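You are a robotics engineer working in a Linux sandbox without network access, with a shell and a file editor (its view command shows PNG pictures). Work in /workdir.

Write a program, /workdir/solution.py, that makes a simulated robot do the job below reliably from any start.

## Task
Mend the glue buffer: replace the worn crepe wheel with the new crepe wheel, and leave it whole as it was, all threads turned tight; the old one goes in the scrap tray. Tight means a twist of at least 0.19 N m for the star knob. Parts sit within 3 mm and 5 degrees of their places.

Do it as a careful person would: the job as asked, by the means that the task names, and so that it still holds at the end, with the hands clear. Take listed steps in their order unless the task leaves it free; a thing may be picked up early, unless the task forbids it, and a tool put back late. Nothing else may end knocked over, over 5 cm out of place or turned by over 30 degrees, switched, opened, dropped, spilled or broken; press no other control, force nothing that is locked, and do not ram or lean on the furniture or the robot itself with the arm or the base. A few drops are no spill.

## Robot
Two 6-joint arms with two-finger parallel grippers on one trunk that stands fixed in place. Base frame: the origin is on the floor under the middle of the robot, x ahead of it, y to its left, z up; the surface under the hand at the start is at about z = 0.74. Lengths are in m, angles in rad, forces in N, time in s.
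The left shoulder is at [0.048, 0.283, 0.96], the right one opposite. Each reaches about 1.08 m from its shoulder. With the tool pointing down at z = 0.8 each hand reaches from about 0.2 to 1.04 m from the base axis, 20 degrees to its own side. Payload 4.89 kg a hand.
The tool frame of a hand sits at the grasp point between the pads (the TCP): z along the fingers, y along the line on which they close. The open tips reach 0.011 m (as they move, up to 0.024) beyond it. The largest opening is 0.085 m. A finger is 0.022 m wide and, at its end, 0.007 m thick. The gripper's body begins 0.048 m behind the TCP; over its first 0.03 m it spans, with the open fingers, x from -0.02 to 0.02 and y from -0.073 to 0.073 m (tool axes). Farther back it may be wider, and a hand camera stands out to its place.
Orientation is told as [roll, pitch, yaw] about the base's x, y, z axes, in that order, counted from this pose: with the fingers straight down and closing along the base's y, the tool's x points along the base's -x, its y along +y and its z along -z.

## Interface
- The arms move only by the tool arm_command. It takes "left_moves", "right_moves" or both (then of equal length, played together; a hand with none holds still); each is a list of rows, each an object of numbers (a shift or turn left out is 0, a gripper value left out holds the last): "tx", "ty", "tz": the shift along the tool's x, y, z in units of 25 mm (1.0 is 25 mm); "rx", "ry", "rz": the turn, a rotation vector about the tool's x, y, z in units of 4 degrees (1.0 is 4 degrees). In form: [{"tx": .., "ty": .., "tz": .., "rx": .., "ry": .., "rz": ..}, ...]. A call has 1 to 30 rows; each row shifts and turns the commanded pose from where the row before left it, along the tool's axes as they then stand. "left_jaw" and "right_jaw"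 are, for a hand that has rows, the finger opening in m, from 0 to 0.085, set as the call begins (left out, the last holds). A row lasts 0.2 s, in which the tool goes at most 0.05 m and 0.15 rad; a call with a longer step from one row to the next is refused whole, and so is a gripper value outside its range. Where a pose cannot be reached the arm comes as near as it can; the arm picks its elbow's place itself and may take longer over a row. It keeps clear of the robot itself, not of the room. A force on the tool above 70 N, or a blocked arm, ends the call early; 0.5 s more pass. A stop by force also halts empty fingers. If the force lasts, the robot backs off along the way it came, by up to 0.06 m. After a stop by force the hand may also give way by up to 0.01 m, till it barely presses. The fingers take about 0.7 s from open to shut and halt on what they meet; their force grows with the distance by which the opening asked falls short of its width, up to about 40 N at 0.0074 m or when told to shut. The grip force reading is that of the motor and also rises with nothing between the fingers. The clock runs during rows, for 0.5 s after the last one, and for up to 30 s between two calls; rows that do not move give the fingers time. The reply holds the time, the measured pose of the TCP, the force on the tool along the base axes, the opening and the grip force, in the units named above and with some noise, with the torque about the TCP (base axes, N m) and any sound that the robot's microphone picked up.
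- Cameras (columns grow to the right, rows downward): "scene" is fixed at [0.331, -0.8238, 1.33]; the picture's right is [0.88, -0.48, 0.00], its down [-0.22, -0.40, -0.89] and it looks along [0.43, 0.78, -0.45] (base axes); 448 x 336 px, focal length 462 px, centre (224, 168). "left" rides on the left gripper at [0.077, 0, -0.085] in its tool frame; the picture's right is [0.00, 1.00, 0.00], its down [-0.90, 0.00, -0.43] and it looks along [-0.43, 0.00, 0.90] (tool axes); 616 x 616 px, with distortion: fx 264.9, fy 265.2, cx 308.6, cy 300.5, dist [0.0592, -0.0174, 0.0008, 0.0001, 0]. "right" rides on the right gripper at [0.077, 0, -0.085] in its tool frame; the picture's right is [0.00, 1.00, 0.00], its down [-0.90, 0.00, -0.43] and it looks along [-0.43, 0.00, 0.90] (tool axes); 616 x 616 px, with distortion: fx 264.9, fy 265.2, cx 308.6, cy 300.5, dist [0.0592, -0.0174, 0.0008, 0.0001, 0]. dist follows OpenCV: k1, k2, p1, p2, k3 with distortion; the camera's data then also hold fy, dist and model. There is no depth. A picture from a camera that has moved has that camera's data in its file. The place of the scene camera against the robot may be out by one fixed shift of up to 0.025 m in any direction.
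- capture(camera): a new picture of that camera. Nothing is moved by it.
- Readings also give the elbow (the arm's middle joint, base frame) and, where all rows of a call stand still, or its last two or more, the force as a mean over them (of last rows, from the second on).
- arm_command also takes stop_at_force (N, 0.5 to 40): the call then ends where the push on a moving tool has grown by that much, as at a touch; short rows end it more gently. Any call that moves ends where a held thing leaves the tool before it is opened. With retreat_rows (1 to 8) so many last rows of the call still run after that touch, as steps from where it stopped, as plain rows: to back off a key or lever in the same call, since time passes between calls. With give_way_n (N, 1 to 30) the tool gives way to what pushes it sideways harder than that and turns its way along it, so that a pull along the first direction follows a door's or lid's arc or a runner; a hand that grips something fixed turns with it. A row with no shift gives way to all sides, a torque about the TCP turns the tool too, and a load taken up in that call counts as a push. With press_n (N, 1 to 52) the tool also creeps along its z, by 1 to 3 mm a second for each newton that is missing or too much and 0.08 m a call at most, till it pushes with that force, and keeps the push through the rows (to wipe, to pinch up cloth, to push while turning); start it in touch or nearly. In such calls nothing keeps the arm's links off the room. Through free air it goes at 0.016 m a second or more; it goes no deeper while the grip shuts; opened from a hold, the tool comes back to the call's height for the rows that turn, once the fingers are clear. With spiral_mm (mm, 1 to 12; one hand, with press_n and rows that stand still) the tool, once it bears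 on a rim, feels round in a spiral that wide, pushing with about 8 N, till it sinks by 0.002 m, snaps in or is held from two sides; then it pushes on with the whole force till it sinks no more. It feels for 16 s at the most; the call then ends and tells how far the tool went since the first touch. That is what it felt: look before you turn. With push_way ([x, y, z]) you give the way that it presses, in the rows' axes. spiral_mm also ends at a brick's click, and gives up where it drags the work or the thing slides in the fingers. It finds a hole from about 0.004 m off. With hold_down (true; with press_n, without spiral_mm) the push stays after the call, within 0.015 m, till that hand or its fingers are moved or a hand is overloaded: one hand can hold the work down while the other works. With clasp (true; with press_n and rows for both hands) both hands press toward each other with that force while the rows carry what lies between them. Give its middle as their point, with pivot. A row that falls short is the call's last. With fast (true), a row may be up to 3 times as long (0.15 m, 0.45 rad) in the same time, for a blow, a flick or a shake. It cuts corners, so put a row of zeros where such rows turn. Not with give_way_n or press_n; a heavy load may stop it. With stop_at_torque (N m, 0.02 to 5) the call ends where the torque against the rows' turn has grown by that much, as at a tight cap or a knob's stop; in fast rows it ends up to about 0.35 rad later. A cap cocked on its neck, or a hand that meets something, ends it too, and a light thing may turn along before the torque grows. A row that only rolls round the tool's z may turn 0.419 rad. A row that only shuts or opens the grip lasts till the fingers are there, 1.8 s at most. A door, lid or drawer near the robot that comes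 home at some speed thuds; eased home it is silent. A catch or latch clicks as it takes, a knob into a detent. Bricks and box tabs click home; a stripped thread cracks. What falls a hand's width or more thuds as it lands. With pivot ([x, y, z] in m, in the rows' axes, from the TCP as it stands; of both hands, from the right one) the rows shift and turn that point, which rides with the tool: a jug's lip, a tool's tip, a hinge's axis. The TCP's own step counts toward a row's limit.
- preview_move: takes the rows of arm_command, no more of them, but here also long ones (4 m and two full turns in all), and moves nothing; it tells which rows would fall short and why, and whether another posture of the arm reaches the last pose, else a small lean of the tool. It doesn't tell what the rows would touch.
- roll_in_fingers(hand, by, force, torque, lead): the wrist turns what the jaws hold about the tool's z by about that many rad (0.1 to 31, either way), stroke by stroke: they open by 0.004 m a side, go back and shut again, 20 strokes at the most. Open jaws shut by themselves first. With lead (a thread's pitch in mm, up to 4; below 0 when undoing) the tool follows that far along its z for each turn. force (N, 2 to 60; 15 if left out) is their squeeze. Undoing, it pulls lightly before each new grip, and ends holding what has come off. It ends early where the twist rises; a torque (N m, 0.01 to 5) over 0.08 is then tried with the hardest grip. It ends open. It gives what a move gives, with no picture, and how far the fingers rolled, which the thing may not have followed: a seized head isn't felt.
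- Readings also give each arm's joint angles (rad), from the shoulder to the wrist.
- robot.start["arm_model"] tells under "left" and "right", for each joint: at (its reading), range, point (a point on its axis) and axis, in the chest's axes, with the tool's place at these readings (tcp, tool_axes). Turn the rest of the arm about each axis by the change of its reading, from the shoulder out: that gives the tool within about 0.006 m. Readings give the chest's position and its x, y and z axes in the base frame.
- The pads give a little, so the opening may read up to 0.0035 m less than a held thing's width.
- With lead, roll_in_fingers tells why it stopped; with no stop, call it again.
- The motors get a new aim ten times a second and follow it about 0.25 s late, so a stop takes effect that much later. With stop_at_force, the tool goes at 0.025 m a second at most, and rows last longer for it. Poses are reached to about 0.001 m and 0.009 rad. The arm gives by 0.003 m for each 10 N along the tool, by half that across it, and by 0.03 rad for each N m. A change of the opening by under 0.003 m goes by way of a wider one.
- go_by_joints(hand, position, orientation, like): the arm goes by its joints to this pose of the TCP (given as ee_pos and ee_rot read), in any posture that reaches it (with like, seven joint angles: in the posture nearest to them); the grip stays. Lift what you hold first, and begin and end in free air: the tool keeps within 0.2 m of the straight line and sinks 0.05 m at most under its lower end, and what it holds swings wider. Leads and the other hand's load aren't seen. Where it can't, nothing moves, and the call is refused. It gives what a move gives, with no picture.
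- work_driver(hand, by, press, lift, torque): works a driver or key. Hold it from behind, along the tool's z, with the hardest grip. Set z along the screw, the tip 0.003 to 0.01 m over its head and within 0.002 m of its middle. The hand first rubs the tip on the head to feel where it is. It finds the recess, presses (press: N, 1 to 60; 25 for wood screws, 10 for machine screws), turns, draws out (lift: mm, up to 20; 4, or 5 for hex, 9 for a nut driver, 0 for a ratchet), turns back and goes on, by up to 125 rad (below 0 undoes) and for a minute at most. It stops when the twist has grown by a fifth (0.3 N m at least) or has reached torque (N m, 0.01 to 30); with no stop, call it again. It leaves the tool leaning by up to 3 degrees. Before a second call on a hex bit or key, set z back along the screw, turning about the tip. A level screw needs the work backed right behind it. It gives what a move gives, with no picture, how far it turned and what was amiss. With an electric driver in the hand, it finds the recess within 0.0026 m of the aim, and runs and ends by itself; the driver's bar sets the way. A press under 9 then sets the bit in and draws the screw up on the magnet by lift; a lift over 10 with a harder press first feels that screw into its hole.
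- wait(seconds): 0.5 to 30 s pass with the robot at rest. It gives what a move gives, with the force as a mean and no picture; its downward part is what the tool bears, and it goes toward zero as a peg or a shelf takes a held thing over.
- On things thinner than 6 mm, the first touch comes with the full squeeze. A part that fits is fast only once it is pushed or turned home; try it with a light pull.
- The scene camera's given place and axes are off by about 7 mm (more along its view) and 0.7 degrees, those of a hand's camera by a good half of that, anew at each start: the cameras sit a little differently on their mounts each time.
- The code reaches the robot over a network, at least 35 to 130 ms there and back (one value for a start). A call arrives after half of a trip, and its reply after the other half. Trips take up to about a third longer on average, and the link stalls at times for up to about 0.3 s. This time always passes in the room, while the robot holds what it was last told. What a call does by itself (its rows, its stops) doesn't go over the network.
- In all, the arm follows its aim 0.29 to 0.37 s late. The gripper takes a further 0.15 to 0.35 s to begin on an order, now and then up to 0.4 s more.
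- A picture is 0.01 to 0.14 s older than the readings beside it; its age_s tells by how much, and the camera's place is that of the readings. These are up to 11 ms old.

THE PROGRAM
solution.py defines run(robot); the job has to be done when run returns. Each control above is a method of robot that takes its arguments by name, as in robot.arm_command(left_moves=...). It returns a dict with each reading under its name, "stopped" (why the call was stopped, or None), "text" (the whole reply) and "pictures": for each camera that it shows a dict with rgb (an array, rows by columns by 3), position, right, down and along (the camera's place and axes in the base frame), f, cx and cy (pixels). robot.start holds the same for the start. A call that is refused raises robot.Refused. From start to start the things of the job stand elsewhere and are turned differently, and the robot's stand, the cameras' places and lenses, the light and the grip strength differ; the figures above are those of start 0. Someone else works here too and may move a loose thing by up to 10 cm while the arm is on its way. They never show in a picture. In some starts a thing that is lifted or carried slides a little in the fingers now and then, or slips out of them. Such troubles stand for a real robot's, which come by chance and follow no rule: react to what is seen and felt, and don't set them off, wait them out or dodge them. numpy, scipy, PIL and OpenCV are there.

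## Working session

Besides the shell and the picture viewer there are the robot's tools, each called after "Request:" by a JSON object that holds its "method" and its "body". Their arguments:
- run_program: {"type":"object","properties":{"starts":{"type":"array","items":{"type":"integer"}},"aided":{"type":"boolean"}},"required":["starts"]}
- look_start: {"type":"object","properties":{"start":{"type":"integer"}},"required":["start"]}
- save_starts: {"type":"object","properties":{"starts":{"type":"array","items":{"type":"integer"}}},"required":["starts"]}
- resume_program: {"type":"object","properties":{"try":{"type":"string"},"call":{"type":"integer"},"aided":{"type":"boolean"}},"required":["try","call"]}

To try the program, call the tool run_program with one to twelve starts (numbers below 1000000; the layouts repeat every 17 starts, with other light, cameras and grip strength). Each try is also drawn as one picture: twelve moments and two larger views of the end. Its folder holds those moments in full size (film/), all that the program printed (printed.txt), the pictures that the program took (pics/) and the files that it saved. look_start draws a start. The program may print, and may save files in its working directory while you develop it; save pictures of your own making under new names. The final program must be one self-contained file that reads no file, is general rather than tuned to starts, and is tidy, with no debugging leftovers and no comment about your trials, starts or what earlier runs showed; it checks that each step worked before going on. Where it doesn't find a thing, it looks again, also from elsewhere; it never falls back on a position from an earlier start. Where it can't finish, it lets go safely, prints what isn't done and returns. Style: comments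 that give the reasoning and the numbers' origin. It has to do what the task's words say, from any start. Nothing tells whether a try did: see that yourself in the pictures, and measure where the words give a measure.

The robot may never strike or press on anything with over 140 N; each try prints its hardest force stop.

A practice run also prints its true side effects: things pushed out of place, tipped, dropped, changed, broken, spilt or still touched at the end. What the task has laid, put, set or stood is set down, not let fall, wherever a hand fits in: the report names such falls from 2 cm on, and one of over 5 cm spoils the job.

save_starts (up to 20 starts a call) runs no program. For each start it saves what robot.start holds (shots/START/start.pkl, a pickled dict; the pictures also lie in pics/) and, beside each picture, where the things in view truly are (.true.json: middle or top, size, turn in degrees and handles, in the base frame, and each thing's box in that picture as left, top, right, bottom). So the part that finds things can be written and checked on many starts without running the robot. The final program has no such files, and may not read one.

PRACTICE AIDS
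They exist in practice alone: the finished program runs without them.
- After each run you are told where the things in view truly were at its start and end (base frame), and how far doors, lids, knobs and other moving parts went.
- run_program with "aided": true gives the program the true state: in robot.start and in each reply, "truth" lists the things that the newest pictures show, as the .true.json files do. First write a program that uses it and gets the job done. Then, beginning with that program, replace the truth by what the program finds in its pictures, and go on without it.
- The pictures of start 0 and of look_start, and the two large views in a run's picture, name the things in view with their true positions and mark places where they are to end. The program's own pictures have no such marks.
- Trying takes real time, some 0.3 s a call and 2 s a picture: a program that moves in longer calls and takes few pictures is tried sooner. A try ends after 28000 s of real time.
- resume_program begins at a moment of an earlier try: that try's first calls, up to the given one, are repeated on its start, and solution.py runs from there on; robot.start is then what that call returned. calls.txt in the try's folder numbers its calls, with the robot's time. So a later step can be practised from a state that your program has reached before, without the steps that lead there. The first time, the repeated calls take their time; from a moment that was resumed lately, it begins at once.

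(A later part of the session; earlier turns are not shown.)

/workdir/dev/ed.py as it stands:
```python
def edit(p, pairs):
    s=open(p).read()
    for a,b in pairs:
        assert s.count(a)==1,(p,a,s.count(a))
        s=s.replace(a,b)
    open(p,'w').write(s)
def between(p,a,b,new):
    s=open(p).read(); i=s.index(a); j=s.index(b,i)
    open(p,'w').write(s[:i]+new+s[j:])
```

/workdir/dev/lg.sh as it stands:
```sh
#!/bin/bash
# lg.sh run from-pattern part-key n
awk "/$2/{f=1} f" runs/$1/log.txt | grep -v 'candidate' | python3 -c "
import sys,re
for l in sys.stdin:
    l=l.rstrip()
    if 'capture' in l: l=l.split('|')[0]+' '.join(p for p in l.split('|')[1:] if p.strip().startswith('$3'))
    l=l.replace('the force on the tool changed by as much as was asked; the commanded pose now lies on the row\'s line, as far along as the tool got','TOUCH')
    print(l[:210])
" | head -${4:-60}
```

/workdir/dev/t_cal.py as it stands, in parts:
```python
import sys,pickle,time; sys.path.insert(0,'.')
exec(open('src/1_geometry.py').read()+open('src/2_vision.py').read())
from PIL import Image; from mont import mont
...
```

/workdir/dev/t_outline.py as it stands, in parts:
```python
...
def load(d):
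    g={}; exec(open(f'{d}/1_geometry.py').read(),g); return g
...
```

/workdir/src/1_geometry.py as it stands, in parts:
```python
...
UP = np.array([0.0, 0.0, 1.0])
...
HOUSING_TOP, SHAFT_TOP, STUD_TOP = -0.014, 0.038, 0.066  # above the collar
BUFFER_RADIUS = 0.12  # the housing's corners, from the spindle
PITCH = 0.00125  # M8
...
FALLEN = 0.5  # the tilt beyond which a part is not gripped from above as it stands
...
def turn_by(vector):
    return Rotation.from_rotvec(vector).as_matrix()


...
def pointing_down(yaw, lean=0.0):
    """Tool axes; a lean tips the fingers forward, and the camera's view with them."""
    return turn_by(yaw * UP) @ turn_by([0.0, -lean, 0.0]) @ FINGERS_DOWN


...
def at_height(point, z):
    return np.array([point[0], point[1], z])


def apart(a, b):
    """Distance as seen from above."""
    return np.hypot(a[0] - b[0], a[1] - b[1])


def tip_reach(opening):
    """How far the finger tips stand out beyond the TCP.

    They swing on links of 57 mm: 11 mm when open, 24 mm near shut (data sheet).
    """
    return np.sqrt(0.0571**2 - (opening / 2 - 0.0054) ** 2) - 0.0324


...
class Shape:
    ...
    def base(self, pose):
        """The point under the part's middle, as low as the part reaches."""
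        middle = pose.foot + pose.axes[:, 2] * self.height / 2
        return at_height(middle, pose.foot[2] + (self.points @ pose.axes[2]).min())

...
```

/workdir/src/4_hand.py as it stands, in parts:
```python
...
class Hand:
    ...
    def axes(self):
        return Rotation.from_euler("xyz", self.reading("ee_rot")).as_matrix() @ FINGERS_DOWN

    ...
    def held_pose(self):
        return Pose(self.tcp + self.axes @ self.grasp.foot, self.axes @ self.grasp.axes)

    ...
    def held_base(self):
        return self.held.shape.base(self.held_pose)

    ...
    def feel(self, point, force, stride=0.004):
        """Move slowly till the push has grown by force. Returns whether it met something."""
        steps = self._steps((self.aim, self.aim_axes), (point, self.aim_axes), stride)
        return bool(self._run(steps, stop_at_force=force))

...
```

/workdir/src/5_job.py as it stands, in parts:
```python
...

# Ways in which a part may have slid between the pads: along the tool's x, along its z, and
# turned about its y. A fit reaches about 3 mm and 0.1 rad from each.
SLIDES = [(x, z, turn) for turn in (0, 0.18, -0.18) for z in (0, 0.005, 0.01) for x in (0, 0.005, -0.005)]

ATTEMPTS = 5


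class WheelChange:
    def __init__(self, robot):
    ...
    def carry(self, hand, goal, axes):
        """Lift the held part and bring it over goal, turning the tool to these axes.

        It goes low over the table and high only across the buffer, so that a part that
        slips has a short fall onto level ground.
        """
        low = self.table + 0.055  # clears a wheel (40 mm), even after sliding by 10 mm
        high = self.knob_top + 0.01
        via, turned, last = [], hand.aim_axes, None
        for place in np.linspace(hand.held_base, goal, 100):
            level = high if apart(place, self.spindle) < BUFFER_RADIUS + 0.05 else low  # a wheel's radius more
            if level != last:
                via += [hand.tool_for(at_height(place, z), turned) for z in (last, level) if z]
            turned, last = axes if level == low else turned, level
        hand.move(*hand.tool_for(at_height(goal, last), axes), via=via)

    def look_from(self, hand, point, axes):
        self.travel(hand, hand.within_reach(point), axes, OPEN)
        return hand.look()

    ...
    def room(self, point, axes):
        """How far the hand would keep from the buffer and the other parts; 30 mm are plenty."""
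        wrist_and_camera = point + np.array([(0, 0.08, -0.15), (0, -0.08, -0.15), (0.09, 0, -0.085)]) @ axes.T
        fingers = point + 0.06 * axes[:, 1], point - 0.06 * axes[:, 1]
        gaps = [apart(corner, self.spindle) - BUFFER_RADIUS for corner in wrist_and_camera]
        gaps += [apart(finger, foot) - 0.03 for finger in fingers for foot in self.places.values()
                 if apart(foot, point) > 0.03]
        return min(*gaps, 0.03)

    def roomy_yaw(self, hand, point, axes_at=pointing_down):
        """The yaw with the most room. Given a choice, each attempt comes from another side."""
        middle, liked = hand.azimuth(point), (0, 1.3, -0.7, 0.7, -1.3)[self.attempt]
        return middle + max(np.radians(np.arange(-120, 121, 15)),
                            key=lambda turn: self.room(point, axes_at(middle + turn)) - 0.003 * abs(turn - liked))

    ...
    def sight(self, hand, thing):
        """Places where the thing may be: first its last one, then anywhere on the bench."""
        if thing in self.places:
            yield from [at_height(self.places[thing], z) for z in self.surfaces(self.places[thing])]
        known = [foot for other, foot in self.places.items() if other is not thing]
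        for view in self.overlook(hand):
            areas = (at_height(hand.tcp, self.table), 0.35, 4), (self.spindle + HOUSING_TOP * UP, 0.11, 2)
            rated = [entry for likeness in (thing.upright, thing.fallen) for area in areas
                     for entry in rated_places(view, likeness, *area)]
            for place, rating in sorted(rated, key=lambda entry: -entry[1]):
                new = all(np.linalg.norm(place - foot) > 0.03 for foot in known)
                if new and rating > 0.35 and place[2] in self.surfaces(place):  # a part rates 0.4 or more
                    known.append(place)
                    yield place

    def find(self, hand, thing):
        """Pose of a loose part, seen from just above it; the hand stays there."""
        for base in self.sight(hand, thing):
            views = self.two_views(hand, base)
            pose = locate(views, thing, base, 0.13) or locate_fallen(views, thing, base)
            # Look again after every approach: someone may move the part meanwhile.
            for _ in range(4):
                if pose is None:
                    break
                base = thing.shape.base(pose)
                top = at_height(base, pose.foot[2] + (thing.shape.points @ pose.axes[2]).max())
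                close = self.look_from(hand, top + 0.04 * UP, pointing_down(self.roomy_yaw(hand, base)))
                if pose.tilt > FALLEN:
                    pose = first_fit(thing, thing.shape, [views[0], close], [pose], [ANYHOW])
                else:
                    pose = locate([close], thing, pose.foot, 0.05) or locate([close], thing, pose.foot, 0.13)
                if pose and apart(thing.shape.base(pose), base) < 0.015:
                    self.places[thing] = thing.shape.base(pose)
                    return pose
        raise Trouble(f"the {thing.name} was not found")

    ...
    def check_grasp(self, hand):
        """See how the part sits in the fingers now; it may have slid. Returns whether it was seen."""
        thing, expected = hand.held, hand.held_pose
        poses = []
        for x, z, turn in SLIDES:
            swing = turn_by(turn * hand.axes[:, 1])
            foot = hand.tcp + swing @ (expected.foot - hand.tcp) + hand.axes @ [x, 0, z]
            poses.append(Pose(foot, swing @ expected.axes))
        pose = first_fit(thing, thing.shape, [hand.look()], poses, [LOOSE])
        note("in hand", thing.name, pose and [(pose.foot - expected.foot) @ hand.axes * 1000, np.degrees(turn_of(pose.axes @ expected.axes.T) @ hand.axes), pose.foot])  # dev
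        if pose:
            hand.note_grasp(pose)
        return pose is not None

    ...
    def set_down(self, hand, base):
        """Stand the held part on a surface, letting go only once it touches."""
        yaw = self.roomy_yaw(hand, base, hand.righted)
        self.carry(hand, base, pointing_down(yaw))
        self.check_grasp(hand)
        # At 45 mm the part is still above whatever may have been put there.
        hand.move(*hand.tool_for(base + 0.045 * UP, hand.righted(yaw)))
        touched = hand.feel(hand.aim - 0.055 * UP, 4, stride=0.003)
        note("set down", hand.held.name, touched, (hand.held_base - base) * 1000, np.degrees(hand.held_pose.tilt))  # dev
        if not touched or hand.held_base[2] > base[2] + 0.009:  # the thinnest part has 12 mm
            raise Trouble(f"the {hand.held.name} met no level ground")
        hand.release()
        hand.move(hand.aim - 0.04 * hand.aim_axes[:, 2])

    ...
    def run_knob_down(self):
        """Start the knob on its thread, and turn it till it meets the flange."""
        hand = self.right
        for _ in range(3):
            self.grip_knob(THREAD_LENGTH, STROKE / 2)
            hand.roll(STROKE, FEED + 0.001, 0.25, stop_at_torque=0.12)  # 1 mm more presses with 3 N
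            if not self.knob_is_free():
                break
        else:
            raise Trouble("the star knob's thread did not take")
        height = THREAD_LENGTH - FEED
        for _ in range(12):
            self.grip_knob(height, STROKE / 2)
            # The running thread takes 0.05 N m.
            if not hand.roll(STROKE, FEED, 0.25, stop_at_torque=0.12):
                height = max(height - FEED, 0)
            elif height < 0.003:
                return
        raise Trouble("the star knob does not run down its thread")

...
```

View /workdir/a.png

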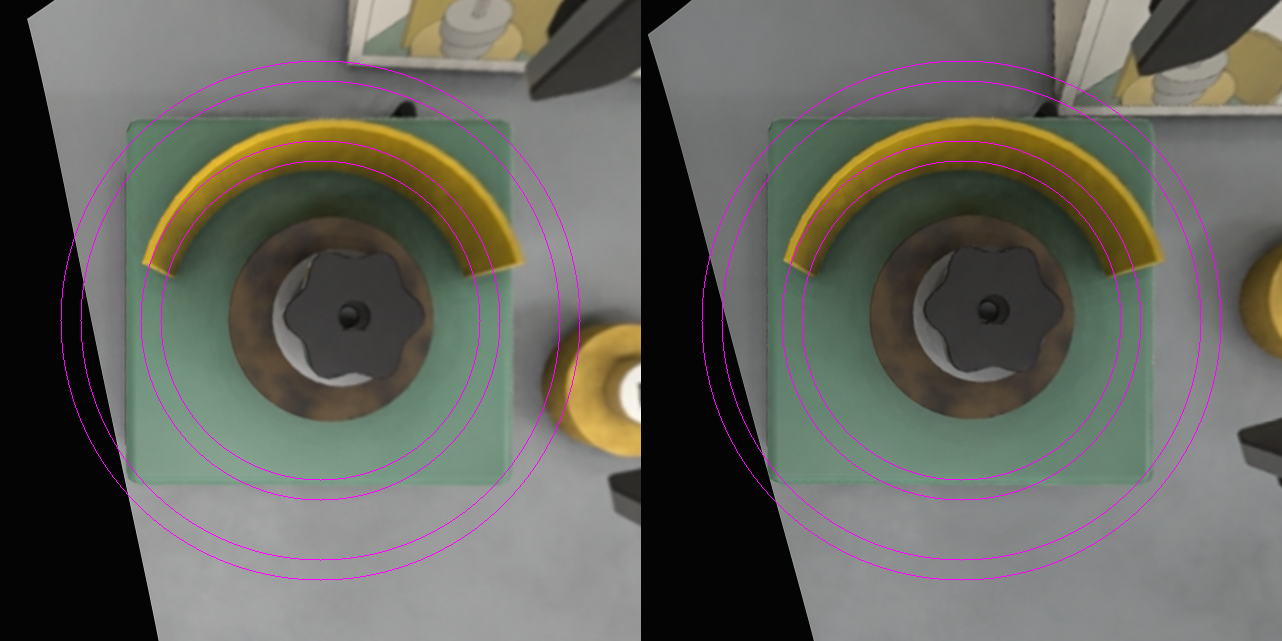

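```bash
cd /workdir && python - <<'EOF'
import json,glob
for f in sorted(glob.glob('shots/*/pics/000_scene.true.json')+glob.glob('shots/*/*scene.true.json'))[:2]:
    for t in json.load(open(f)) if isinstance(json.load(open(f)),list) else json.load(open(f)).get('things',[]): print({k:v for k,v in t.items() if k!='box'})
EOF
python - <<'EOF'
exec(open('/workdir/dev/ed.py').read())
edit('src/1_geometry.py',[("BUFFER_RADIUS = 0.12  #","BUFFER_RADIUS = 0.13  #")])
edit('src/5_job.py',[
("BUFFER_RADIUS + 0.05 else low  # a wheel's radius more","BUFFER_RADIUS + 0.06 else low  # a wheel has 0.042"),
('''        wrist_and_camera = point + np.array([(0, 0.08, -0.15), (0, -0.08, -0.15), (0.09, 0, -0.085)]) @ axes.T
        fingers = point + 0.06 * axes[:, 1], point - 0.06 * axes[:, 1]
        gaps = [apart(corner, self.spindle) - BUFFER_RADIUS for corner in wrist_and_camera]
''','''        gaps = [apart(corner, self.spindle) - BUFFER_RADIUS for corner in point + HAND_CORNERS @ axes.T]
        fingers = point + 0.06 * axes[:, 1], point - 0.06 * axes[:, 1]
'''),
('''# Ways in which a part may have slid between the pads: along the tool's x, along its z, and
# turned about its y. A fit reaches about 3 mm and 0.1 rad from each.
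SLIDES = [(x, z, turn) for turn in (0, 0.18, -0.18) for z in (0, 0.005, 0.01) for x in (0, 0.005, -0.005)]
''','''# Ways in which a part may have slid between the pads: along the tool's x, along its z, and
# turned about its y. A fit reaches about 3 mm and 0.1 rad from each.
SLIDES = [(x, z, turn) for turn in (0, 0.18, -0.18) for z in (0, 0.005, 0.01) for x in (0, 0.005, -0.005)]
SLIDES += [(0, 0, way * turn) for turn in (0.36, 0.54, 0.72, 0.9) for way in (1, -1)]

# The outer corners of camera, gripper and wrist, in the tool's axes.
HAND_CORNERS = np.array([(0.09, 0, -0.085), (0, 0.08, -0.15), (0, -0.08, -0.15), (0, 0.08, -0.3), (0, -0.08, -0.3)])
'''),
('''        known = [foot for other, foot in self.places.items() if other is not thing]
''','''        visited = []
'''),
("> 0.03 for foot in known)","> 0.03 for foot in visited)"),
("known.append(place)","visited.append(place)"),
('''                top = at_height(base, pose.foot[2] + (thing.shape.points @ pose.axes[2]).max())
                close = self.look_from(hand, top + 0.04 * UP, pointing_down(self.roomy_yaw(hand, base)))
''','''                # At 0.11 m the fingers clear the buffer's housing, and a wheel on its edge.
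                low = pose.tilt <= FALLEN and apart(base, self.spindle) > BUFFER_RADIUS + 0.07
                hover = base + (thing.shape.height + 0.04 if low else 0.11) * UP
                close = self.look_from(hand, hover, pointing_down(self.roomy_yaw(hand, base)))
'''),
('''        poses = []
        for x, z, turn in SLIDES:
            swing = turn_by(turn * hand.axes[:, 1])
            foot = hand.tcp + swing @ (expected.foot - hand.tcp) + hand.axes @ [x, 0, z]
''','''        pads, poses = hand.tcp + hand.axes[:, 2] * (tip_reach(hand.span) - 0.006), []
        for x, z, turn in SLIDES:
            swing = turn_by(turn * hand.axes[:, 1])
            foot = pads + swing @ (expected.foot - pads) + hand.axes @ [x, 0, z]
'''),
('''        self.check_grasp(hand)
        # At 45 mm''','''        seen = self.check_grasp(hand)
        # At 45 mm'''),
("if not touched or hand.held_base[2] > base[2] + 0.009:  #","if not touched or (seen and hand.held_base[2] > base[2] + 0.009):  #"),
('''        for _ in range(3):
            try:
                if hand.held:
                    foot = hand.held_pose.foot
                    if apart(foot, self.spindle) < 0.006 and foot[2] < self.spindle[2] + STUD_TOP - 0.002:
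                        hand.feel(hand.aim - STUD_TOP * UP, 5)  # the spindle guides it
''','''        for last_resort in (False, False, True):
            try:
                if hand.held:
                    foot = hand.held_pose.foot
                    threaded = apart(foot, self.spindle) < 0.006 and foot[2] < self.spindle[2] + STUD_TOP - 0.002
                    if threaded or last_resort:
                        hand.feel(at_height(hand.aim, self.table), 5)  # straight down till it touches
'''),
])
EOF
dev/lg.sh 021_start21 'LET GO star' star 500 2>/dev/null | grep -v '    fit' | grep -B5 -m2 'in the right hand'; for s in 18 19 22 26 28 32; do echo "== $s"; grep '^LET GO\|TROUBLE\|    fallen.* 0\.[6-9]..$\|^set down\|^spiral' runs/021_start$s/log.txt | cut -c1-100|head -24; done
```

```text
{'name': 'new crepe wheel', 'centre': [0.657, -0.291, 0.76], 'size': [0.084, 0.084, 0.04], 'yaw': -157.0, 'tilt': 0, 'foot_top_z': [0.74, 0.78]}
{'name': 'steel flange', 'centre': [0.7, -0.05, 0.886], 'size': [0.048, 0.048, 0.012], 'yaw': -90.0, 'tilt': 0, 'foot_top_z': [0.88, 0.892]}
{'name': 'star knob', 'centre': [0.7, -0.05, 0.904], 'size': [0.038, 0.038, 0.024], 'yaw': -90.0, 'tilt': 0, 'foot_top_z': [0.892, 0.916]}
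{'name': 'worn crepe wheel', 'centre': [0.7, -0.05, 0.86], 'size': [0.084, 0.084, 0.04], 'yaw': -90.0, 'tilt': 0, 'foot_top_z': [0.84, 0.88]}
{'name': 'scrap tray', 'top': [0.73, 0.222, 0.744], 'size': [0.136, 0.126], 'yaw': -53.0}
{'name': 'scrap tray', 'centre': [0.73, 0.222, 0.757], 'size': [0.15, 0.14, 0.035], 'yaw': -53.0, 'tilt': 0, 'foot_top_z': [0.74, 0.775]}
{'name': 'new crepe wheel', 'centre': [0.666, -0.344, 0.76], 'size': [0.084, 0.084, 0.04], 'yaw': 88.0, 'tilt': 0, 'foot_top_z': [0.74, 0.78]}
{'name': 'steel flange', 'centre': [0.65, -0.1, 0.886], 'size': [0.048, 0.048, 0.012], 'yaw': -90.0, 'tilt': 0, 'foot_top_z': [0.88, 0.892]}
{'name': 'star knob', 'centre': [0.65, -0.1, 0.904], 'size': [0.038, 0.038, 0.024], 'yaw': -90.0, 'tilt': 0, 'foot_top_z': [0.892, 0.916]}
{'name': 'worn crepe wheel', 'centre': [0.65, -0.1, 0.86], 'size': [0.084, 0.084, 0.04], 'yaw': -90.0, 'tilt': 0, 'foot_top_z': [0.84, 0.88]}
{'name': 'scrap tray', 'top': [0.63, 0.201, 0.744], 'size': [0.136, 0.126], 'yaw': -53.0}
  #328 t748.4 r n14 {'jaw': 0.085} [0.777 -0.217 0.957] e [0.3 0.4 1.4] [-0.002 -0.003 0.094] F [0.16 0.23 0.2 ] T -0.020 w 85.200
  #329 capture  star [0.744, -0.136, 0.758] y-99.0 t90 
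    fallen star knob [ 0.7558 -0.1383  0.7577] 90.250 0.758
  #330 t755.9 r n5 {'jaw': 0.085} [0.744 -0.134 0.955] e [-0.3  2.6 -0.1] [-0.002 -0.002 0.217] F [-0.23  0.24 -0.01] T 0.010 w 85.200
  #331 t761.8 r n14 {'force': 8} [0.745 -0.137 0.835] e [ 0.9 -0.9 14.8] [-0.009 -0.004 0.218] F [0.5 0.8 2.8] T 0.060 w 85.200 TOUCH
TROUBLE something is in the right hand's way
--
  #360 t842.3 r n14 {'jaw': 0.085} [0.766 -0.217 0.956] e [-0.3  0.3  0.2] [-0.001 0.000 0.103] F [ 0.04  0.24 -0.05] T 0.000 w 85.200
  #361 capture  star [0.744, -0.136, 0.758] y-99.0 t90 
    fallen star knob [ 0.7556 -0.1379  0.7575] 89.411 0.786
  #362 t851.1 r n5 {'jaw': 0.085} [0.744 -0.133 0.954] e [ 0.1  2.9 -0.4] [-0.004 0.000 0.215] F [-0.03  0.53  0.11] T 0.000 w 85.200
  #363 t857.0 r n14 {'force': 8} [0.745 -0.137 0.835] e [ 0.8 -0.7 14.5] [-0.009 0.000 0.213] F [-0.8  0.7  2.3] T -0.030 w 85.200 TOUCH
TROUBLE something is in the right hand's way
== 18
set down star knob True [-0.2     1.6282 -0.108 ] 0.147
LET GO flange out 0.078
TROUBLE (practice) the flange was let go
    fallen flange [ 0.5107 -0.1605  0.7647] 90.058 0.825
set down flange True [-0.6873  0.5413 -0.9539] 16.474
set down flange True [-0.5391 -0.0249 -0.222 ] 0.201
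set down worn wheel True [ 0.9858 -0.1091 -0.3626] 0.179
LET GO new wheel in 0.085
TROUBLE (practice) the new wheel was let go
TROUBLE the new wheel slipped out of the fingers
    fallen new wheel [ 0.4926 -0.2236  0.7829] 90.445 0.853
TROUBLE the new wheel slipped out of the fingers
LET GO star knob in 0.068
TROUBLE (practice) the star knob was let go
set down worn wheel True [-0.4477 -1.1142 -0.2786] 0.080
== 19
set down star knob True [ 0.1307 -0.199  -0.017 ] 0.263
set down flange True [-0.3141  0.0841 -0.3588] 0.183
LET GO worn wheel out 0.077
TROUBLE (practice) the worn wheel was let go
set down worn wheel True [ 0.7823  0.6554 -0.1928] 0.245
LET GO new wheel in 0.082
TROUBLE (practice) the new wheel was let go
TROUBLE the flange slipped out of the fingers
LET GO star knob in 0.050
TROUBLE (practice) the star knob was let go
    fallen star knob [ 0.8809 -0.1021  0.7584] 90.056 0.606
TROUBLE the star knob was not found
TROUBLE the star knob was not found
TROUBLE the star knob was not found
TROUBLE the star knob was not found
set down worn wheel True [ 0.6261 -0.0404 -0.4222] 0.120
== 22
set down star knob True [ 0.0869 -0.1424 -0.2445] 0.072
LET GO flange out 0.072
TROUBLE (practice) the flange was let go
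set down flange True [ 0.7461  0.4209 -0.3668] 0.171
LET GO worn wheel out 0.086
TROUBLE (practice) the worn wheel was let go
set down worn wheel True [ 0.078   0.3669 -0.1356] 0.138
LET GO star knob in 0.031
TROUBLE (practice) the star knob was let go
    fallen star knob [ 0.4776 -0.2152  0.7457] 44.090 0.838
set down star knob True [-0.3619  1.6325 -0.159 ] 0.039
set down worn wheel True [0.6662 0.721  0.1631] 0.177
== 26
set down star knob True [ 0.1812 -0.4398 -0.2591] 0.125
LET GO flange out 0.086
TROUBLE (practice) the flange was let go
set down flange True [-0.2589 -0.735   0.1245] 0.205
set down worn wheel True [0.0054 0.1592 0.443 ] 0.031
LET GO new wheel in 0.081
TROUBLE (practice) the new wheel was let go
LET GO star knob in 0.034
TROUBLE (practice) the star knob was let go
    fallen star knob [ 0.9051 -0.2207  0.7691] 86.180 0.643
    fallen star knob [ 0.9003 -0.2218  0.7707] 86.469 0.652
TROUBLE the star knob was not found
    fallen star knob [ 0.9041 -0.2208  0.7667] 86.241 0.649
TROUBLE the star knob was not found
    fallen star knob [ 0.8851 -0.2644  0.7619] 117.025 0.605
TROUBLE the star knob was not found
    fallen star knob [ 0.9115 -0.2128  0.7694] 93.875 0.617
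TROUBLE the star knob was not found
set down worn wheel True [-0.4456 -0.6485  1.0917] 0.148
== 28
set down star knob True [ 0.6217  0.6349 -0.0961] 0.271
set down flange True [ 0.0551  0.7979 -0.273 ] 0.152
LET GO worn wheel out 0.095
TROUBLE (practice) the worn wheel was let go
    fallen worn wheel [ 0.5095 -0.4304  0.7396] 0.370 0.980
set down worn wheel True [-0.2601 -0.505   0.1532] 0.143
LET GO new wheel in 0.088
TROUBLE (practice) the new wheel was let go
LET GO star knob in 0.031
TROUBLE (practice) the star knob was let go
    fallen star knob [ 0.6472 -0.1316  0.8478] 179.567 0.864
set down star knob True [-0.0903  0.2499 -2.5682] 96.594
    fallen star knob [ 0.4865 -0.1467  0.7561] 87.885 0.920
set down star knob True [ 1.71   -0.9445 -0.302 ] 13.253
TROUBLE the right hand was stopped on its way
set down worn wheel True [ 0.2045 -0.0444  1.0337] 0.349
== 32
set down star knob True [ 0.5843 -0.9084 -0.1639] 0.098
LET GO flange out 0.085
TROUBLE (practice) the flange was let go
set down flange True [ 0.1994 -0.2674 -0.1974] 0.143
set down worn wheel True [-0.3849 -0.8108  0.1391] 0.187
LET GO new wheel in 0.093
TROUBLE (practice) the new wheel was let go
LET GO star knob in 0.023
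TROUBLE (practice) the star knob was let go
    fallen star knob [0.6388 0.0909 0.7575] 91.021 0.676
set down star knob True [-0.7595 -0.5062 -0.9161] 13.321
set down worn wheel True [ 1.5288  0.3224 -0.7739] 0.389
```

```bash
cd /workdir && wc -l src/*.py && cat build.sh && cat src/1_geometry.py src/2_vision.py
```

```text
  195 src/1_geometry.py
  211 src/2_vision.py
  170 src/3_parts.py
  182 src/4_hand.py
  545 src/5_job.py
 1303 total
#!/bin/bash
# build.sh dev|final
cd /workdir
if [ "$1" = final ]; then cat src/[1-9]*.py | grep -v '# dev$' > solution.py; else cat src/[1-9]*.py dev/tail.py > solution.py; fi
python -m py_compile solution.py && wc -l solution.py
"""Change the crepe wheel of the glue buffer.

The right hand unscrews the star knob, lifts off flange and worn wheel, fits the new
wheel, puts the flange back and screws the knob tight. The scrap tray is beyond its
reach, so the left hand takes the worn wheel from the table to the tray.

Everything is located with the hand cameras, by fitting the outlines of the parts to the
edges in the pictures. Lengths are in m, angles in rad, forces in N.
"""
from dataclasses import dataclass
from functools import partial

import cv2
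import numpy as np
from scipy.optimize import least_squares
from scipy.spatial.transform import Rotation

UP = np.array([0.0, 0.0, 1.0])
FINGERS_DOWN = np.diag([-1.0, 1.0, -1.0])  # tool axes at roll = pitch = yaw = 0
STILL = (np.zeros(3), np.zeros(3))  # a row without shift or turn
OPEN = 0.085  # the widest opening
TABLE_GUESS = 0.74  # from the robot's data sheet; the calibration measures it

# The buffer, as measured on it.
COLLAR = 0.100  # the collar that carries the wheel, above the table
HOUSING_TOP, SHAFT_TOP, STUD_TOP = -0.014, 0.038, 0.066  # above the collar
BUFFER_RADIUS = 0.13  # the housing's corners, from the spindle
PITCH = 0.00125  # M8
THREAD_LENGTH = 0.008  # the knob's way from where the thread takes to its seat
TRAY_FLOOR, TRAY_RIM = 0.004, 0.035  # the scrap tray, above the table

STROKE = np.radians(300)  # five of the knob's six lobes; the wrist has 350 degrees
FEED = PITCH * STROKE / (2 * np.pi)  # the knob's way in one stroke
TIGHT = 0.30  # N m: the 0.19 asked for, plus six times the noise of three readings' mean
FALLEN = 0.5  # the tilt beyond which a part is not gripped from above as it stands
MOST_LEAN = 0.96  # with more, the gripper's body would come down to the table before the part
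GOOD_MATCH = 0.6  # share of an outline on edges: a part gives over 0.75, anything else under 0.35


class Trouble(Exception):
    """A step did not work."""


def wrap(angle, period=2 * np.pi):
    return (angle + period / 2) % period - period / 2


def turn_by(vector):
    return Rotation.from_rotvec(vector).as_matrix()


def turn_of(matrix):
    return Rotation.from_matrix(matrix).as_rotvec()


def heading(yaw):
    return np.array([np.cos(yaw), np.sin(yaw), 0.0])


def pointing_down(yaw, lean=0.0):
    """Tool axes; a lean tips the fingers forward, and the camera's view with them."""
    return turn_by(yaw * UP) @ turn_by([0.0, -lean, 0.0]) @ FINGERS_DOWN


def yaw_of(axes):
    return np.arctan2(axes[1, 0] - axes[0, 1], axes[0, 0] + axes[1, 1])


def at_height(point, z):
    return np.array([point[0], point[1], z])


def apart(a, b):
    """Distance as seen from above."""
    return np.hypot(a[0] - b[0], a[1] - b[1])


def tip_reach(opening):
    """How far the finger tips stand out beyond the TCP.

    They swing on links of 57 mm: 11 mm when open, 24 mm near shut (data sheet).
    """
    return np.sqrt(0.0571**2 - (opening / 2 - 0.0054) ** 2) - 0.0324


@dataclass
class Pose:
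    """Middle of a part's foot, and the part's axes."""

    foot: np.ndarray
    axes: np.ndarray

    @classmethod
    def upright(cls, foot, yaw=0.0):
        return cls(np.array(foot, float), turn_by(yaw * UP))

    def moved(self, step):
        return Pose(self.foot + step[:3], turn_by(step[3:6]) @ self.axes)

    @property
    def yaw(self):
        return yaw_of(self.axes)

    @property
    def tilt(self):
        return np.arccos(np.clip(self.axes[2, 2], -1, 1))


# ---------------------------------------------------------------- shapes of the parts


def circle(radius, lobes=0, swing=0.0):
    angle = np.linspace(0, 2 * np.pi, 24 if radius < 0.006 else 72, endpoint=False)
    radii = radius + swing * np.cos(lobes * angle)
    return radii[:, None] * np.c_[np.cos(angle), np.sin(angle)]


def rectangle(length, width, per_side):
    """Points on the four sides, leaving out the corners, where no edge is straight."""
    along = np.linspace(-0.35, 0.35, per_side)
    half = np.full(per_side, 0.5)
    sides = [(half, along), (-along, half), (-half, -along), (along, -half)]
    return np.concatenate([np.c_[x * length, y * width] for x, y in sides])


def tangents_of(profile):
    ahead = np.roll(profile, -1, axis=0) - profile
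    behind = np.roll(ahead, 1, axis=0)
    # Beside the gap at a rectangle's corner, the shorter step gives the direction.
    ratio = np.hypot(*ahead.T)[:, None] / np.hypot(*behind.T)[:, None]
    tangents = ahead * (ratio < 1.4) + behind * (ratio > 1 / 1.4)
    return tangents / np.hypot(*tangents.T)[:, None]


class Shape:
    """Drums (profile, bottom, top) on one axis, and flat marks (profile, height)."""

    def __init__(self, drums, marks=(), screens=()):
        self.drums = drums
        # What can hide an edge: (radius, bottom, top).
        self.solids = [(np.hypot(*p.T).max(), z0, z1) for p, z0, z1 in drums] + list(screens)
        self.height = max(top for _, _, top in drums)
        # Each point of an edge, with its drum and that drum's extent from there along the axis.
        rims = [(p, z, k, z0 + z1 - 2 * z) for k, (p, z0, z1) in enumerate(drums) for z in (z0, z1)]
        rims += [(p, z, -1, 0) for p, z in marks]
        table = np.concatenate([np.c_[p, tangents_of(p), np.tile(rest, (len(p), 1))] for p, *rest in rims])
        self.points, self.tangents = table[:, [0, 1, 4]], np.c_[table[:, 2:4], np.zeros(len(table))]
        self.owners, self.walls = table[:, 5], table[:, 6]

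    def outline(self, eye):
        """Points and directions of the edges that show from eye, in the part's axes."""
        sight = eye - self.points
        # A rim on the far side shows only where its wall faces the eye and looks 2 mm wide or more.
        facing = self.tangents[:, 1] * sight[:, 0] - self.tangents[:, 0] * sight[:, 1]
        shows = (self.walls * sight[:, 2] <= 0) | (facing * abs(self.walls) > 0.002 * abs(sight[:, 2]))
        edges = [(self.points[shows], self.tangents[shows], self.owners[shows])]
        if np.hypot(*eye[:2]) > 1.5 * abs(eye[2]):  # from the side, the walls have outlines too
            for k, (profile, z0, z1) in enumerate(self.drums):
                aside = profile @ [eye[1], -eye[0]] / ((eye[:2] - profile) @ eye[:2])
                line = [(*profile[end], z) for end in (aside.argmin(), aside.argmax())
                        for z in np.linspace(z0 + 0.002, z1 - 0.002, 6)]
                edges.append((line, np.tile(UP, (len(line), 1)), np.full(len(line), k)))
        points, tangents, owners = map(np.concatenate, zip(*edges))
        sight, shows = eye - points + 1e-9, np.ones(len(points), bool)
        nearest = -(points * sight)[:, :2].sum(1) / (sight[:, :2] ** 2).sum(1)
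        for k, (radius, z0, z1) in enumerate(self.solids):
            # Where the line of sight enters and leaves the solid's layer, and how near it gets to the axis.
            enter, leave = np.sort([(z - points[:, 2]) / sight[:, 2] for z in (z0 + 1e-5, z1 - 1e-5)], axis=0)
            t = np.clip(nearest, np.maximum(enter, 0), leave)
            beside = np.hypot(*(points + t[:, None] * sight)[:, :2].T) > radius + 0.0005
            shows &= beside | (leave < 0) | (enter > 1) | (owners == k)
        return points[shows], tangents[shows]

    def base(self, pose):
        """The point under the part's middle, as low as the part reaches."""
        middle = pose.foot + pose.axes[:, 2] * self.height / 2
        return at_height(middle, pose.foot[2] + (self.points @ pose.axes[2]).min())

    def resting(self, base, axes):
        """The pose with these axes and this base."""
        return Pose(base - self.base(Pose(np.zeros(3), axes)), axes)


# Sizes were measured on the parts; heights count from each part's foot.
RIM, HUB = (circle(0.0419), 0.0, 0.026), (circle(0.019), 0.026, 0.040)
DISC = (circle(0.0239), 0.0, 0.012)
STAR, BOSS = circle(0.0189, lobes=6, swing=0.0019), (circle(0.01), 0.0, 0.0083)
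SQUARE = rectangle(0.0147, 0.0147, 8)
WHEEL = Shape([RIM, HUB], [(SQUARE, 0.0), (SQUARE, 0.040)])
FLANGE = Shape([DISC], [(circle(0.0045), 0.0), (circle(0.0045), 0.012)])
KNOB = Shape([(STAR, 0.0083, 0.024), BOSS], [(circle(0.0043), 0.0), (circle(0.0043), 0.024)])
# On the spindle the stud hides some of the bore, and the gap round the shaft looks wider.
WHEEL_ON_SPINDLE = Shape([RIM, HUB], [(rectangle(0.015, 0.015, 8), 0.040)], [(0.004, SHAFT_TOP, STUD_TOP)])
FLANGE_ON_SPINDLE = Shape([DISC])
WHOLE_STACK = Shape([RIM, (STAR, 0.0603, 0.076)], [(circle(0.0043), 0.076)], [(0.024, 0.040, 0.052)])


# ---------------------------------------------------------------- pictures

# Hues as (ln red/green, ln blue/green, tolerance), with the grey table as white.
GREEN = (-0.29, -0.18, 0.12)
YELLOW = (0.21, -0.76, 0.22)
BROWN = (0.16, -0.21, 0.14)
ORANGE = (0.68, -0.88, 0.30)
GREY = (0.0, 0.0, 0.12)


class Camera:
    """What has been learnt about a hand camera: its white, and how it sits on the gripper."""

    def __init__(self):
        self.white = None
        self.place = self.axes = None  # as given with its first picture, in the tool's axes
        self.mount = np.zeros(6)  # the shift and turn by which those are off, in its own axes


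class View:
    """One picture of a hand camera."""

    def __init__(self, picture, camera, tcp, tool_axes, opening):
        self.camera = camera
        self.rgb = cv2.GaussianBlur(np.asarray(picture["rgb"], np.float32), (0, 0), 0.6)
        self.focal = np.array([picture["f"], picture.get("fy", picture["f"])])
        self.centre = np.array([picture["cx"], picture["cy"]])
        self.dist = picture.get("dist", np.zeros(5))
        if camera.white is None:
            # The upper half of a camera's first picture is mostly table.
            camera.white = np.median(self.rgb[: len(self.rgb) // 2].reshape(-1, 3), axis=0)
            camera.place = (picture["position"] - tcp) @ tool_axes
            axes = Rotation.from_matrix([picture["right"], picture["down"], picture["along"]])
            camera.axes = axes.as_matrix() @ tool_axes
        # The places given with the pictures and the tool's readings disagree by up to 2 mm.
        # The hand is steered by the readings, so the camera's pose is derived from them too.
        self.given_place, self.given_axes = tcp + tool_axes @ camera.place, camera.axes @ tool_axes.T
        self.clear = self._clear_of_gripper(tcp, tool_axes, opening)

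    def _clear_of_gripper(self, tcp, tool_axes, opening):
        mask = np.zeros(self.rgb.shape[:2], np.uint8)
        mask[4 : int(0.74 * len(mask)), 4:-4] = 1  # the gripper's body fills the last quarter
        inner, tip = opening / 2 - 0.001, tip_reach(opening) + 0.002
        corners = [(x, y, tip) for x in (-0.013, 0.013) for y in (inner, inner + 0.011)]
        corners += [(x, y, -0.05) for x in (-0.02, 0.02) for y in (inner - 0.003, 0.09)]
        for side in (1, -1):
            finger = self.project(tcp + (np.array(corners) * [1, side, 1]) @ tool_axes.T)
            cv2.fillConvexPoly(mask, cv2.convexHull(finger.astype(np.int32)), 0)
        return mask

    def place(self, mount=None):
        mount = self.camera.mount if mount is None else mount
        return self.given_place + mount[:3] @ self.given_axes

    def project(self, points, mount=None):
        mount = self.camera.mount if mount is None else mount
        q = (points - self.place(mount)) @ (turn_by(mount[3:]) @ self.given_axes).T
        depth = np.maximum(q[..., 2], 1e-3)
        # Far outside the picture the lens polynomial would fold back into it.
        x, y = np.clip(q[..., 0] / depth, -1.5, 1.5), np.clip(q[..., 1] / depth, -1.5, 1.5)
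        k1, k2, p1, p2, k3 = self.dist
        r2 = x * x + y * y
        gain = 1 + r2 * (k1 + r2 * (k2 + r2 * k3))
        u = x * gain + 2 * p1 * x * y + p2 * (r2 + 2 * x * x)
        v = y * gain + 2 * p2 * x * y + p1 * (r2 + 2 * y * y)
        return np.stack([u, v], -1) * self.focal + self.centre

    def sample(self, pixels):
        return cv2.remap(self.rgb, pixels.astype(np.float32), None, cv2.INTER_CUBIC)

    def ridges(self):
        """For eight directions: how near each pixel is to an edge that runs that way."""
        down, right = np.gradient(self.rgb, axis=(0, 1))
        maps = []
        for x, y, _ in map(heading, np.arange(8) * np.pi / 8):
            along, across = np.abs(x * right + y * down).max(2), np.abs(x * down - y * right).max(2)
            edge = np.clip((across - 2 * along - 1) / 3, 0, 1) * self.clear  # the grain makes slopes of 1
            maps.append(cv2.GaussianBlur(cv2.dilate(edge, np.ones((3, 3))), (0, 0), 1.2))
        return np.array(maps)

    def shows(self, pixels):
        return cv2.remap(self.clear, pixels.astype(np.float32), None, cv2.INTER_NEAREST) > 0


class Plan:
    """A picture redrawn as seen from straight above, for things at one height."""

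    def __init__(self, view, middle, half, z, cell):
        steps = np.arange(-half, half + cell / 2, cell)
        x, y = np.meshgrid(middle[0] + steps, middle[1] + steps, indexing="ij")
        self.cell = cell
        self.points = np.dstack([x, y, np.full_like(x, z)])
        pixels = view.project(self.points)
        self.seen = view.shows(pixels)
        # The 4 grey levels keep the hues of black pixels from being all noise.
        self.rgb = (np.maximum(view.sample(pixels), 0) + 4) / (view.camera.white + 4)
        self.light = self.rgb.mean(2)

    def hue(self, hue):
        red, green, blue = np.log(cv2.GaussianBlur(self.rgb, (0, 0), 1.0)).transpose(2, 0, 1)
        return self.seen & (np.hypot(red - green - hue[0], blue - green - hue[1]) < hue[2])

    def black(self):
        """The knob has a third of the table's light, and two thirds where it glints."""
        around = cv2.morphologyEx(self.light, cv2.MORPH_CLOSE, np.ones((int(0.06 / self.cell) | 1,) * 2))
        return self.hue(GREY) & (self.light < np.maximum(0.7 * around, 0.5))

    def plain(self):
        """Where the surface is bare: neither dark, nor changing by over 1.5 % a millimetre."""
        return self.seen & (self.light > 0.5) & (np.hypot(*self.slopes()).max(2) < 15 * self.cell)

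    def slopes(self):
        smooth = cv2.GaussianBlur(self.rgb, (0, 0), 0.8)
        return [slope * self.seen[..., None] for slope in np.gradient(smooth, axis=(0, 1))]

    def _around(self, radius):
        for angle in np.linspace(0, 2 * np.pi, 32, endpoint=False):
            way = heading(angle)[:2]
            yield way, np.float32([[1, 0, -way[1] * radius / self.cell], [0, 1, -way[0] * radius / self.cell]])

    def share(self, mask, radius):
        """For each cell: how much of a circle round it lies in the mask."""
        mask = mask.astype(np.float32)
        return np.mean([cv2.warpAffine(mask, shift, mask.shape) for _, shift in self._around(radius)], 0)

    def roundness(self, radius):
        """For each cell: how much of a circle round it runs along an edge."""
        along_x, along_y = self.slopes()
        total = np.zeros(self.seen.shape, np.float32)
        for (x, y), shift in self._around(radius):
            across = np.abs(x * along_x + y * along_y).max(2)
            along = np.abs(x * along_y - y * along_x).max(2)
            # A step of 10 % in light counts in full, so that no single bold edge wins.
            edge = np.clip((across - 1.5 * along) / 0.03, 0, 1).astype(np.float32)
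            total += cv2.warpAffine(edge, shift, edge.shape)
        return total / 32


def edges_near(view, shape, pose, mount, reach):
    """For each showing point of the outline: the edge within reach pixels across it."""
    points, tangents = shape.outline((view.place(mount) - pose.foot) @ pose.axes)
    pixels = view.project(pose.foot + points @ pose.axes.T, mount)
    ahead = view.project(pose.foot + (points + 0.0005 * tangents) @ pose.axes.T, mount) - pixels
    ahead /= np.hypot(*ahead.T)[:, None] + 1e-9
    across = np.c_[ahead[:, 1], -ahead[:, 0]]
    offsets = np.arange(-reach - 1, reach + 1.1, 0.25)
    lines = pixels[:, None] + offsets[:, None] * across[:, None]
    profile = sum(view.sample(lines + side * ahead[:, None]) for side in (-1, 0, 1)) / 3
    slope = np.linalg.norm(profile[:, 4:] - profile[:, :-4], axis=2)  # grey levels per pixel
    offsets = offsets[2:-2]
    crest = (slope[:, 1:-1] >= slope[:, :-2]) & (slope[:, 1:-1] > slope[:, 2:])
    liking = crest * np.sqrt(slope[:, 1:-1]) * np.exp(-0.5 * (offsets[1:-1] / reach) ** 2)
    best, each = liking.argmax(1) + 1, np.arange(len(points))
    before, peak, after = (slope[each, best + k] for k in (-1, 0, 1))
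    offset = offsets[best] + np.clip((after - before) / (8 * (2 * peak - before - after) + 1e-6), -0.25, 0.25)
    # The grain makes slopes of up to 2; from 10 on an edge counts in full.
    weight = np.clip((peak - 2) / 8, 0, 1) * (liking.max(1) > 0)
    keep = view.shows(pixels[:, None])[:, 0]
    return points[keep], (pixels + offset[:, None] * across)[keep], across[keep], weight[keep]


@dataclass
class Fit:
    pose: Pose
    mount: np.ndarray
    match: float  # the share of the outline that lies on edges, in the worst of the views


# How far a fit may be expected to move a pose: x, y, z, two tilts, yaw.
ON_SURFACE = (0.005, 0.005, 0, 0, 0, 0.2)
UPRIGHT = (0.005, 0.005, 0.005, 0, 0, 0.2)
LOOSE = (0.004, 0.004, 0.003, 0.06, 0.06, 0.2)
ANYHOW = (0.004, 0.004, 0.004, 0.15, 0.15, 0.15)
FROM_AFAR = (6, 4, 3, 2, 1.5, 1.5)  # pixels within which an edge is sought, round by round
MOUNT_SPREAD = (0.005,) * 3 + (0.01,) * 3  # data sheet: about 4 mm and 0.4 degrees


def fit(shape, views, pose, spread, with_mount=False, reaches=(4, 3, 2, 1.5, 1.5)):
    """Move the shape (and the camera on its mount) till its outline lies on the edges."""
    spread = np.r_[spread, np.array(MOUNT_SPREAD) * with_mount]
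    free = np.flatnonzero(spread)

    def unpack(x):
        step = np.zeros(12)
        step[free] = x * spread[free]
        return pose.moved(step), views[0].camera.mount + step[6:]

    def misses(x, edges):
        now, mount = unpack(x)
        return np.concatenate([
            ((view.project(now.foot + points @ now.axes.T, mount) - pixels) * across).sum(1)
            for view, (points, pixels, across, _) in zip(views, edges)])

    x = np.zeros(len(free))
    for reach in reaches:
        edges = [edges_near(view, shape, *unpack(x), reach) for view in views]
        weights = np.concatenate([edge[3] for edge in edges])
        miss = misses(x, edges)
        slopes = np.array([misses(x + 0.01 * unit, edges) - miss for unit in np.eye(len(x))]).T / 0.01
        step = np.zeros(len(x))
        for _ in range(6):  # least squares that lets go of far edges (Cauchy weights)
            heed = weights / (1 + ((miss + slopes @ step) / (reach / 4)) ** 2)
            step = np.linalg.solve(slopes.T @ (slopes * heed[:, None]) + np.eye(len(x)),
                                   -slopes.T @ (miss * heed) - x)
        x = x + step
    hits = (np.abs(misses(x, edges)) < 0.8) * np.minimum(3 * weights, 1)
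    ends = np.cumsum([len(edge[0]) for edge in edges])[:-1]
    # Fewer than 40 points are too little of a part to trust.
    return Fit(*unpack(x), min(part.sum() / max(len(part), 40) for part in np.split(hits, ends)))
```

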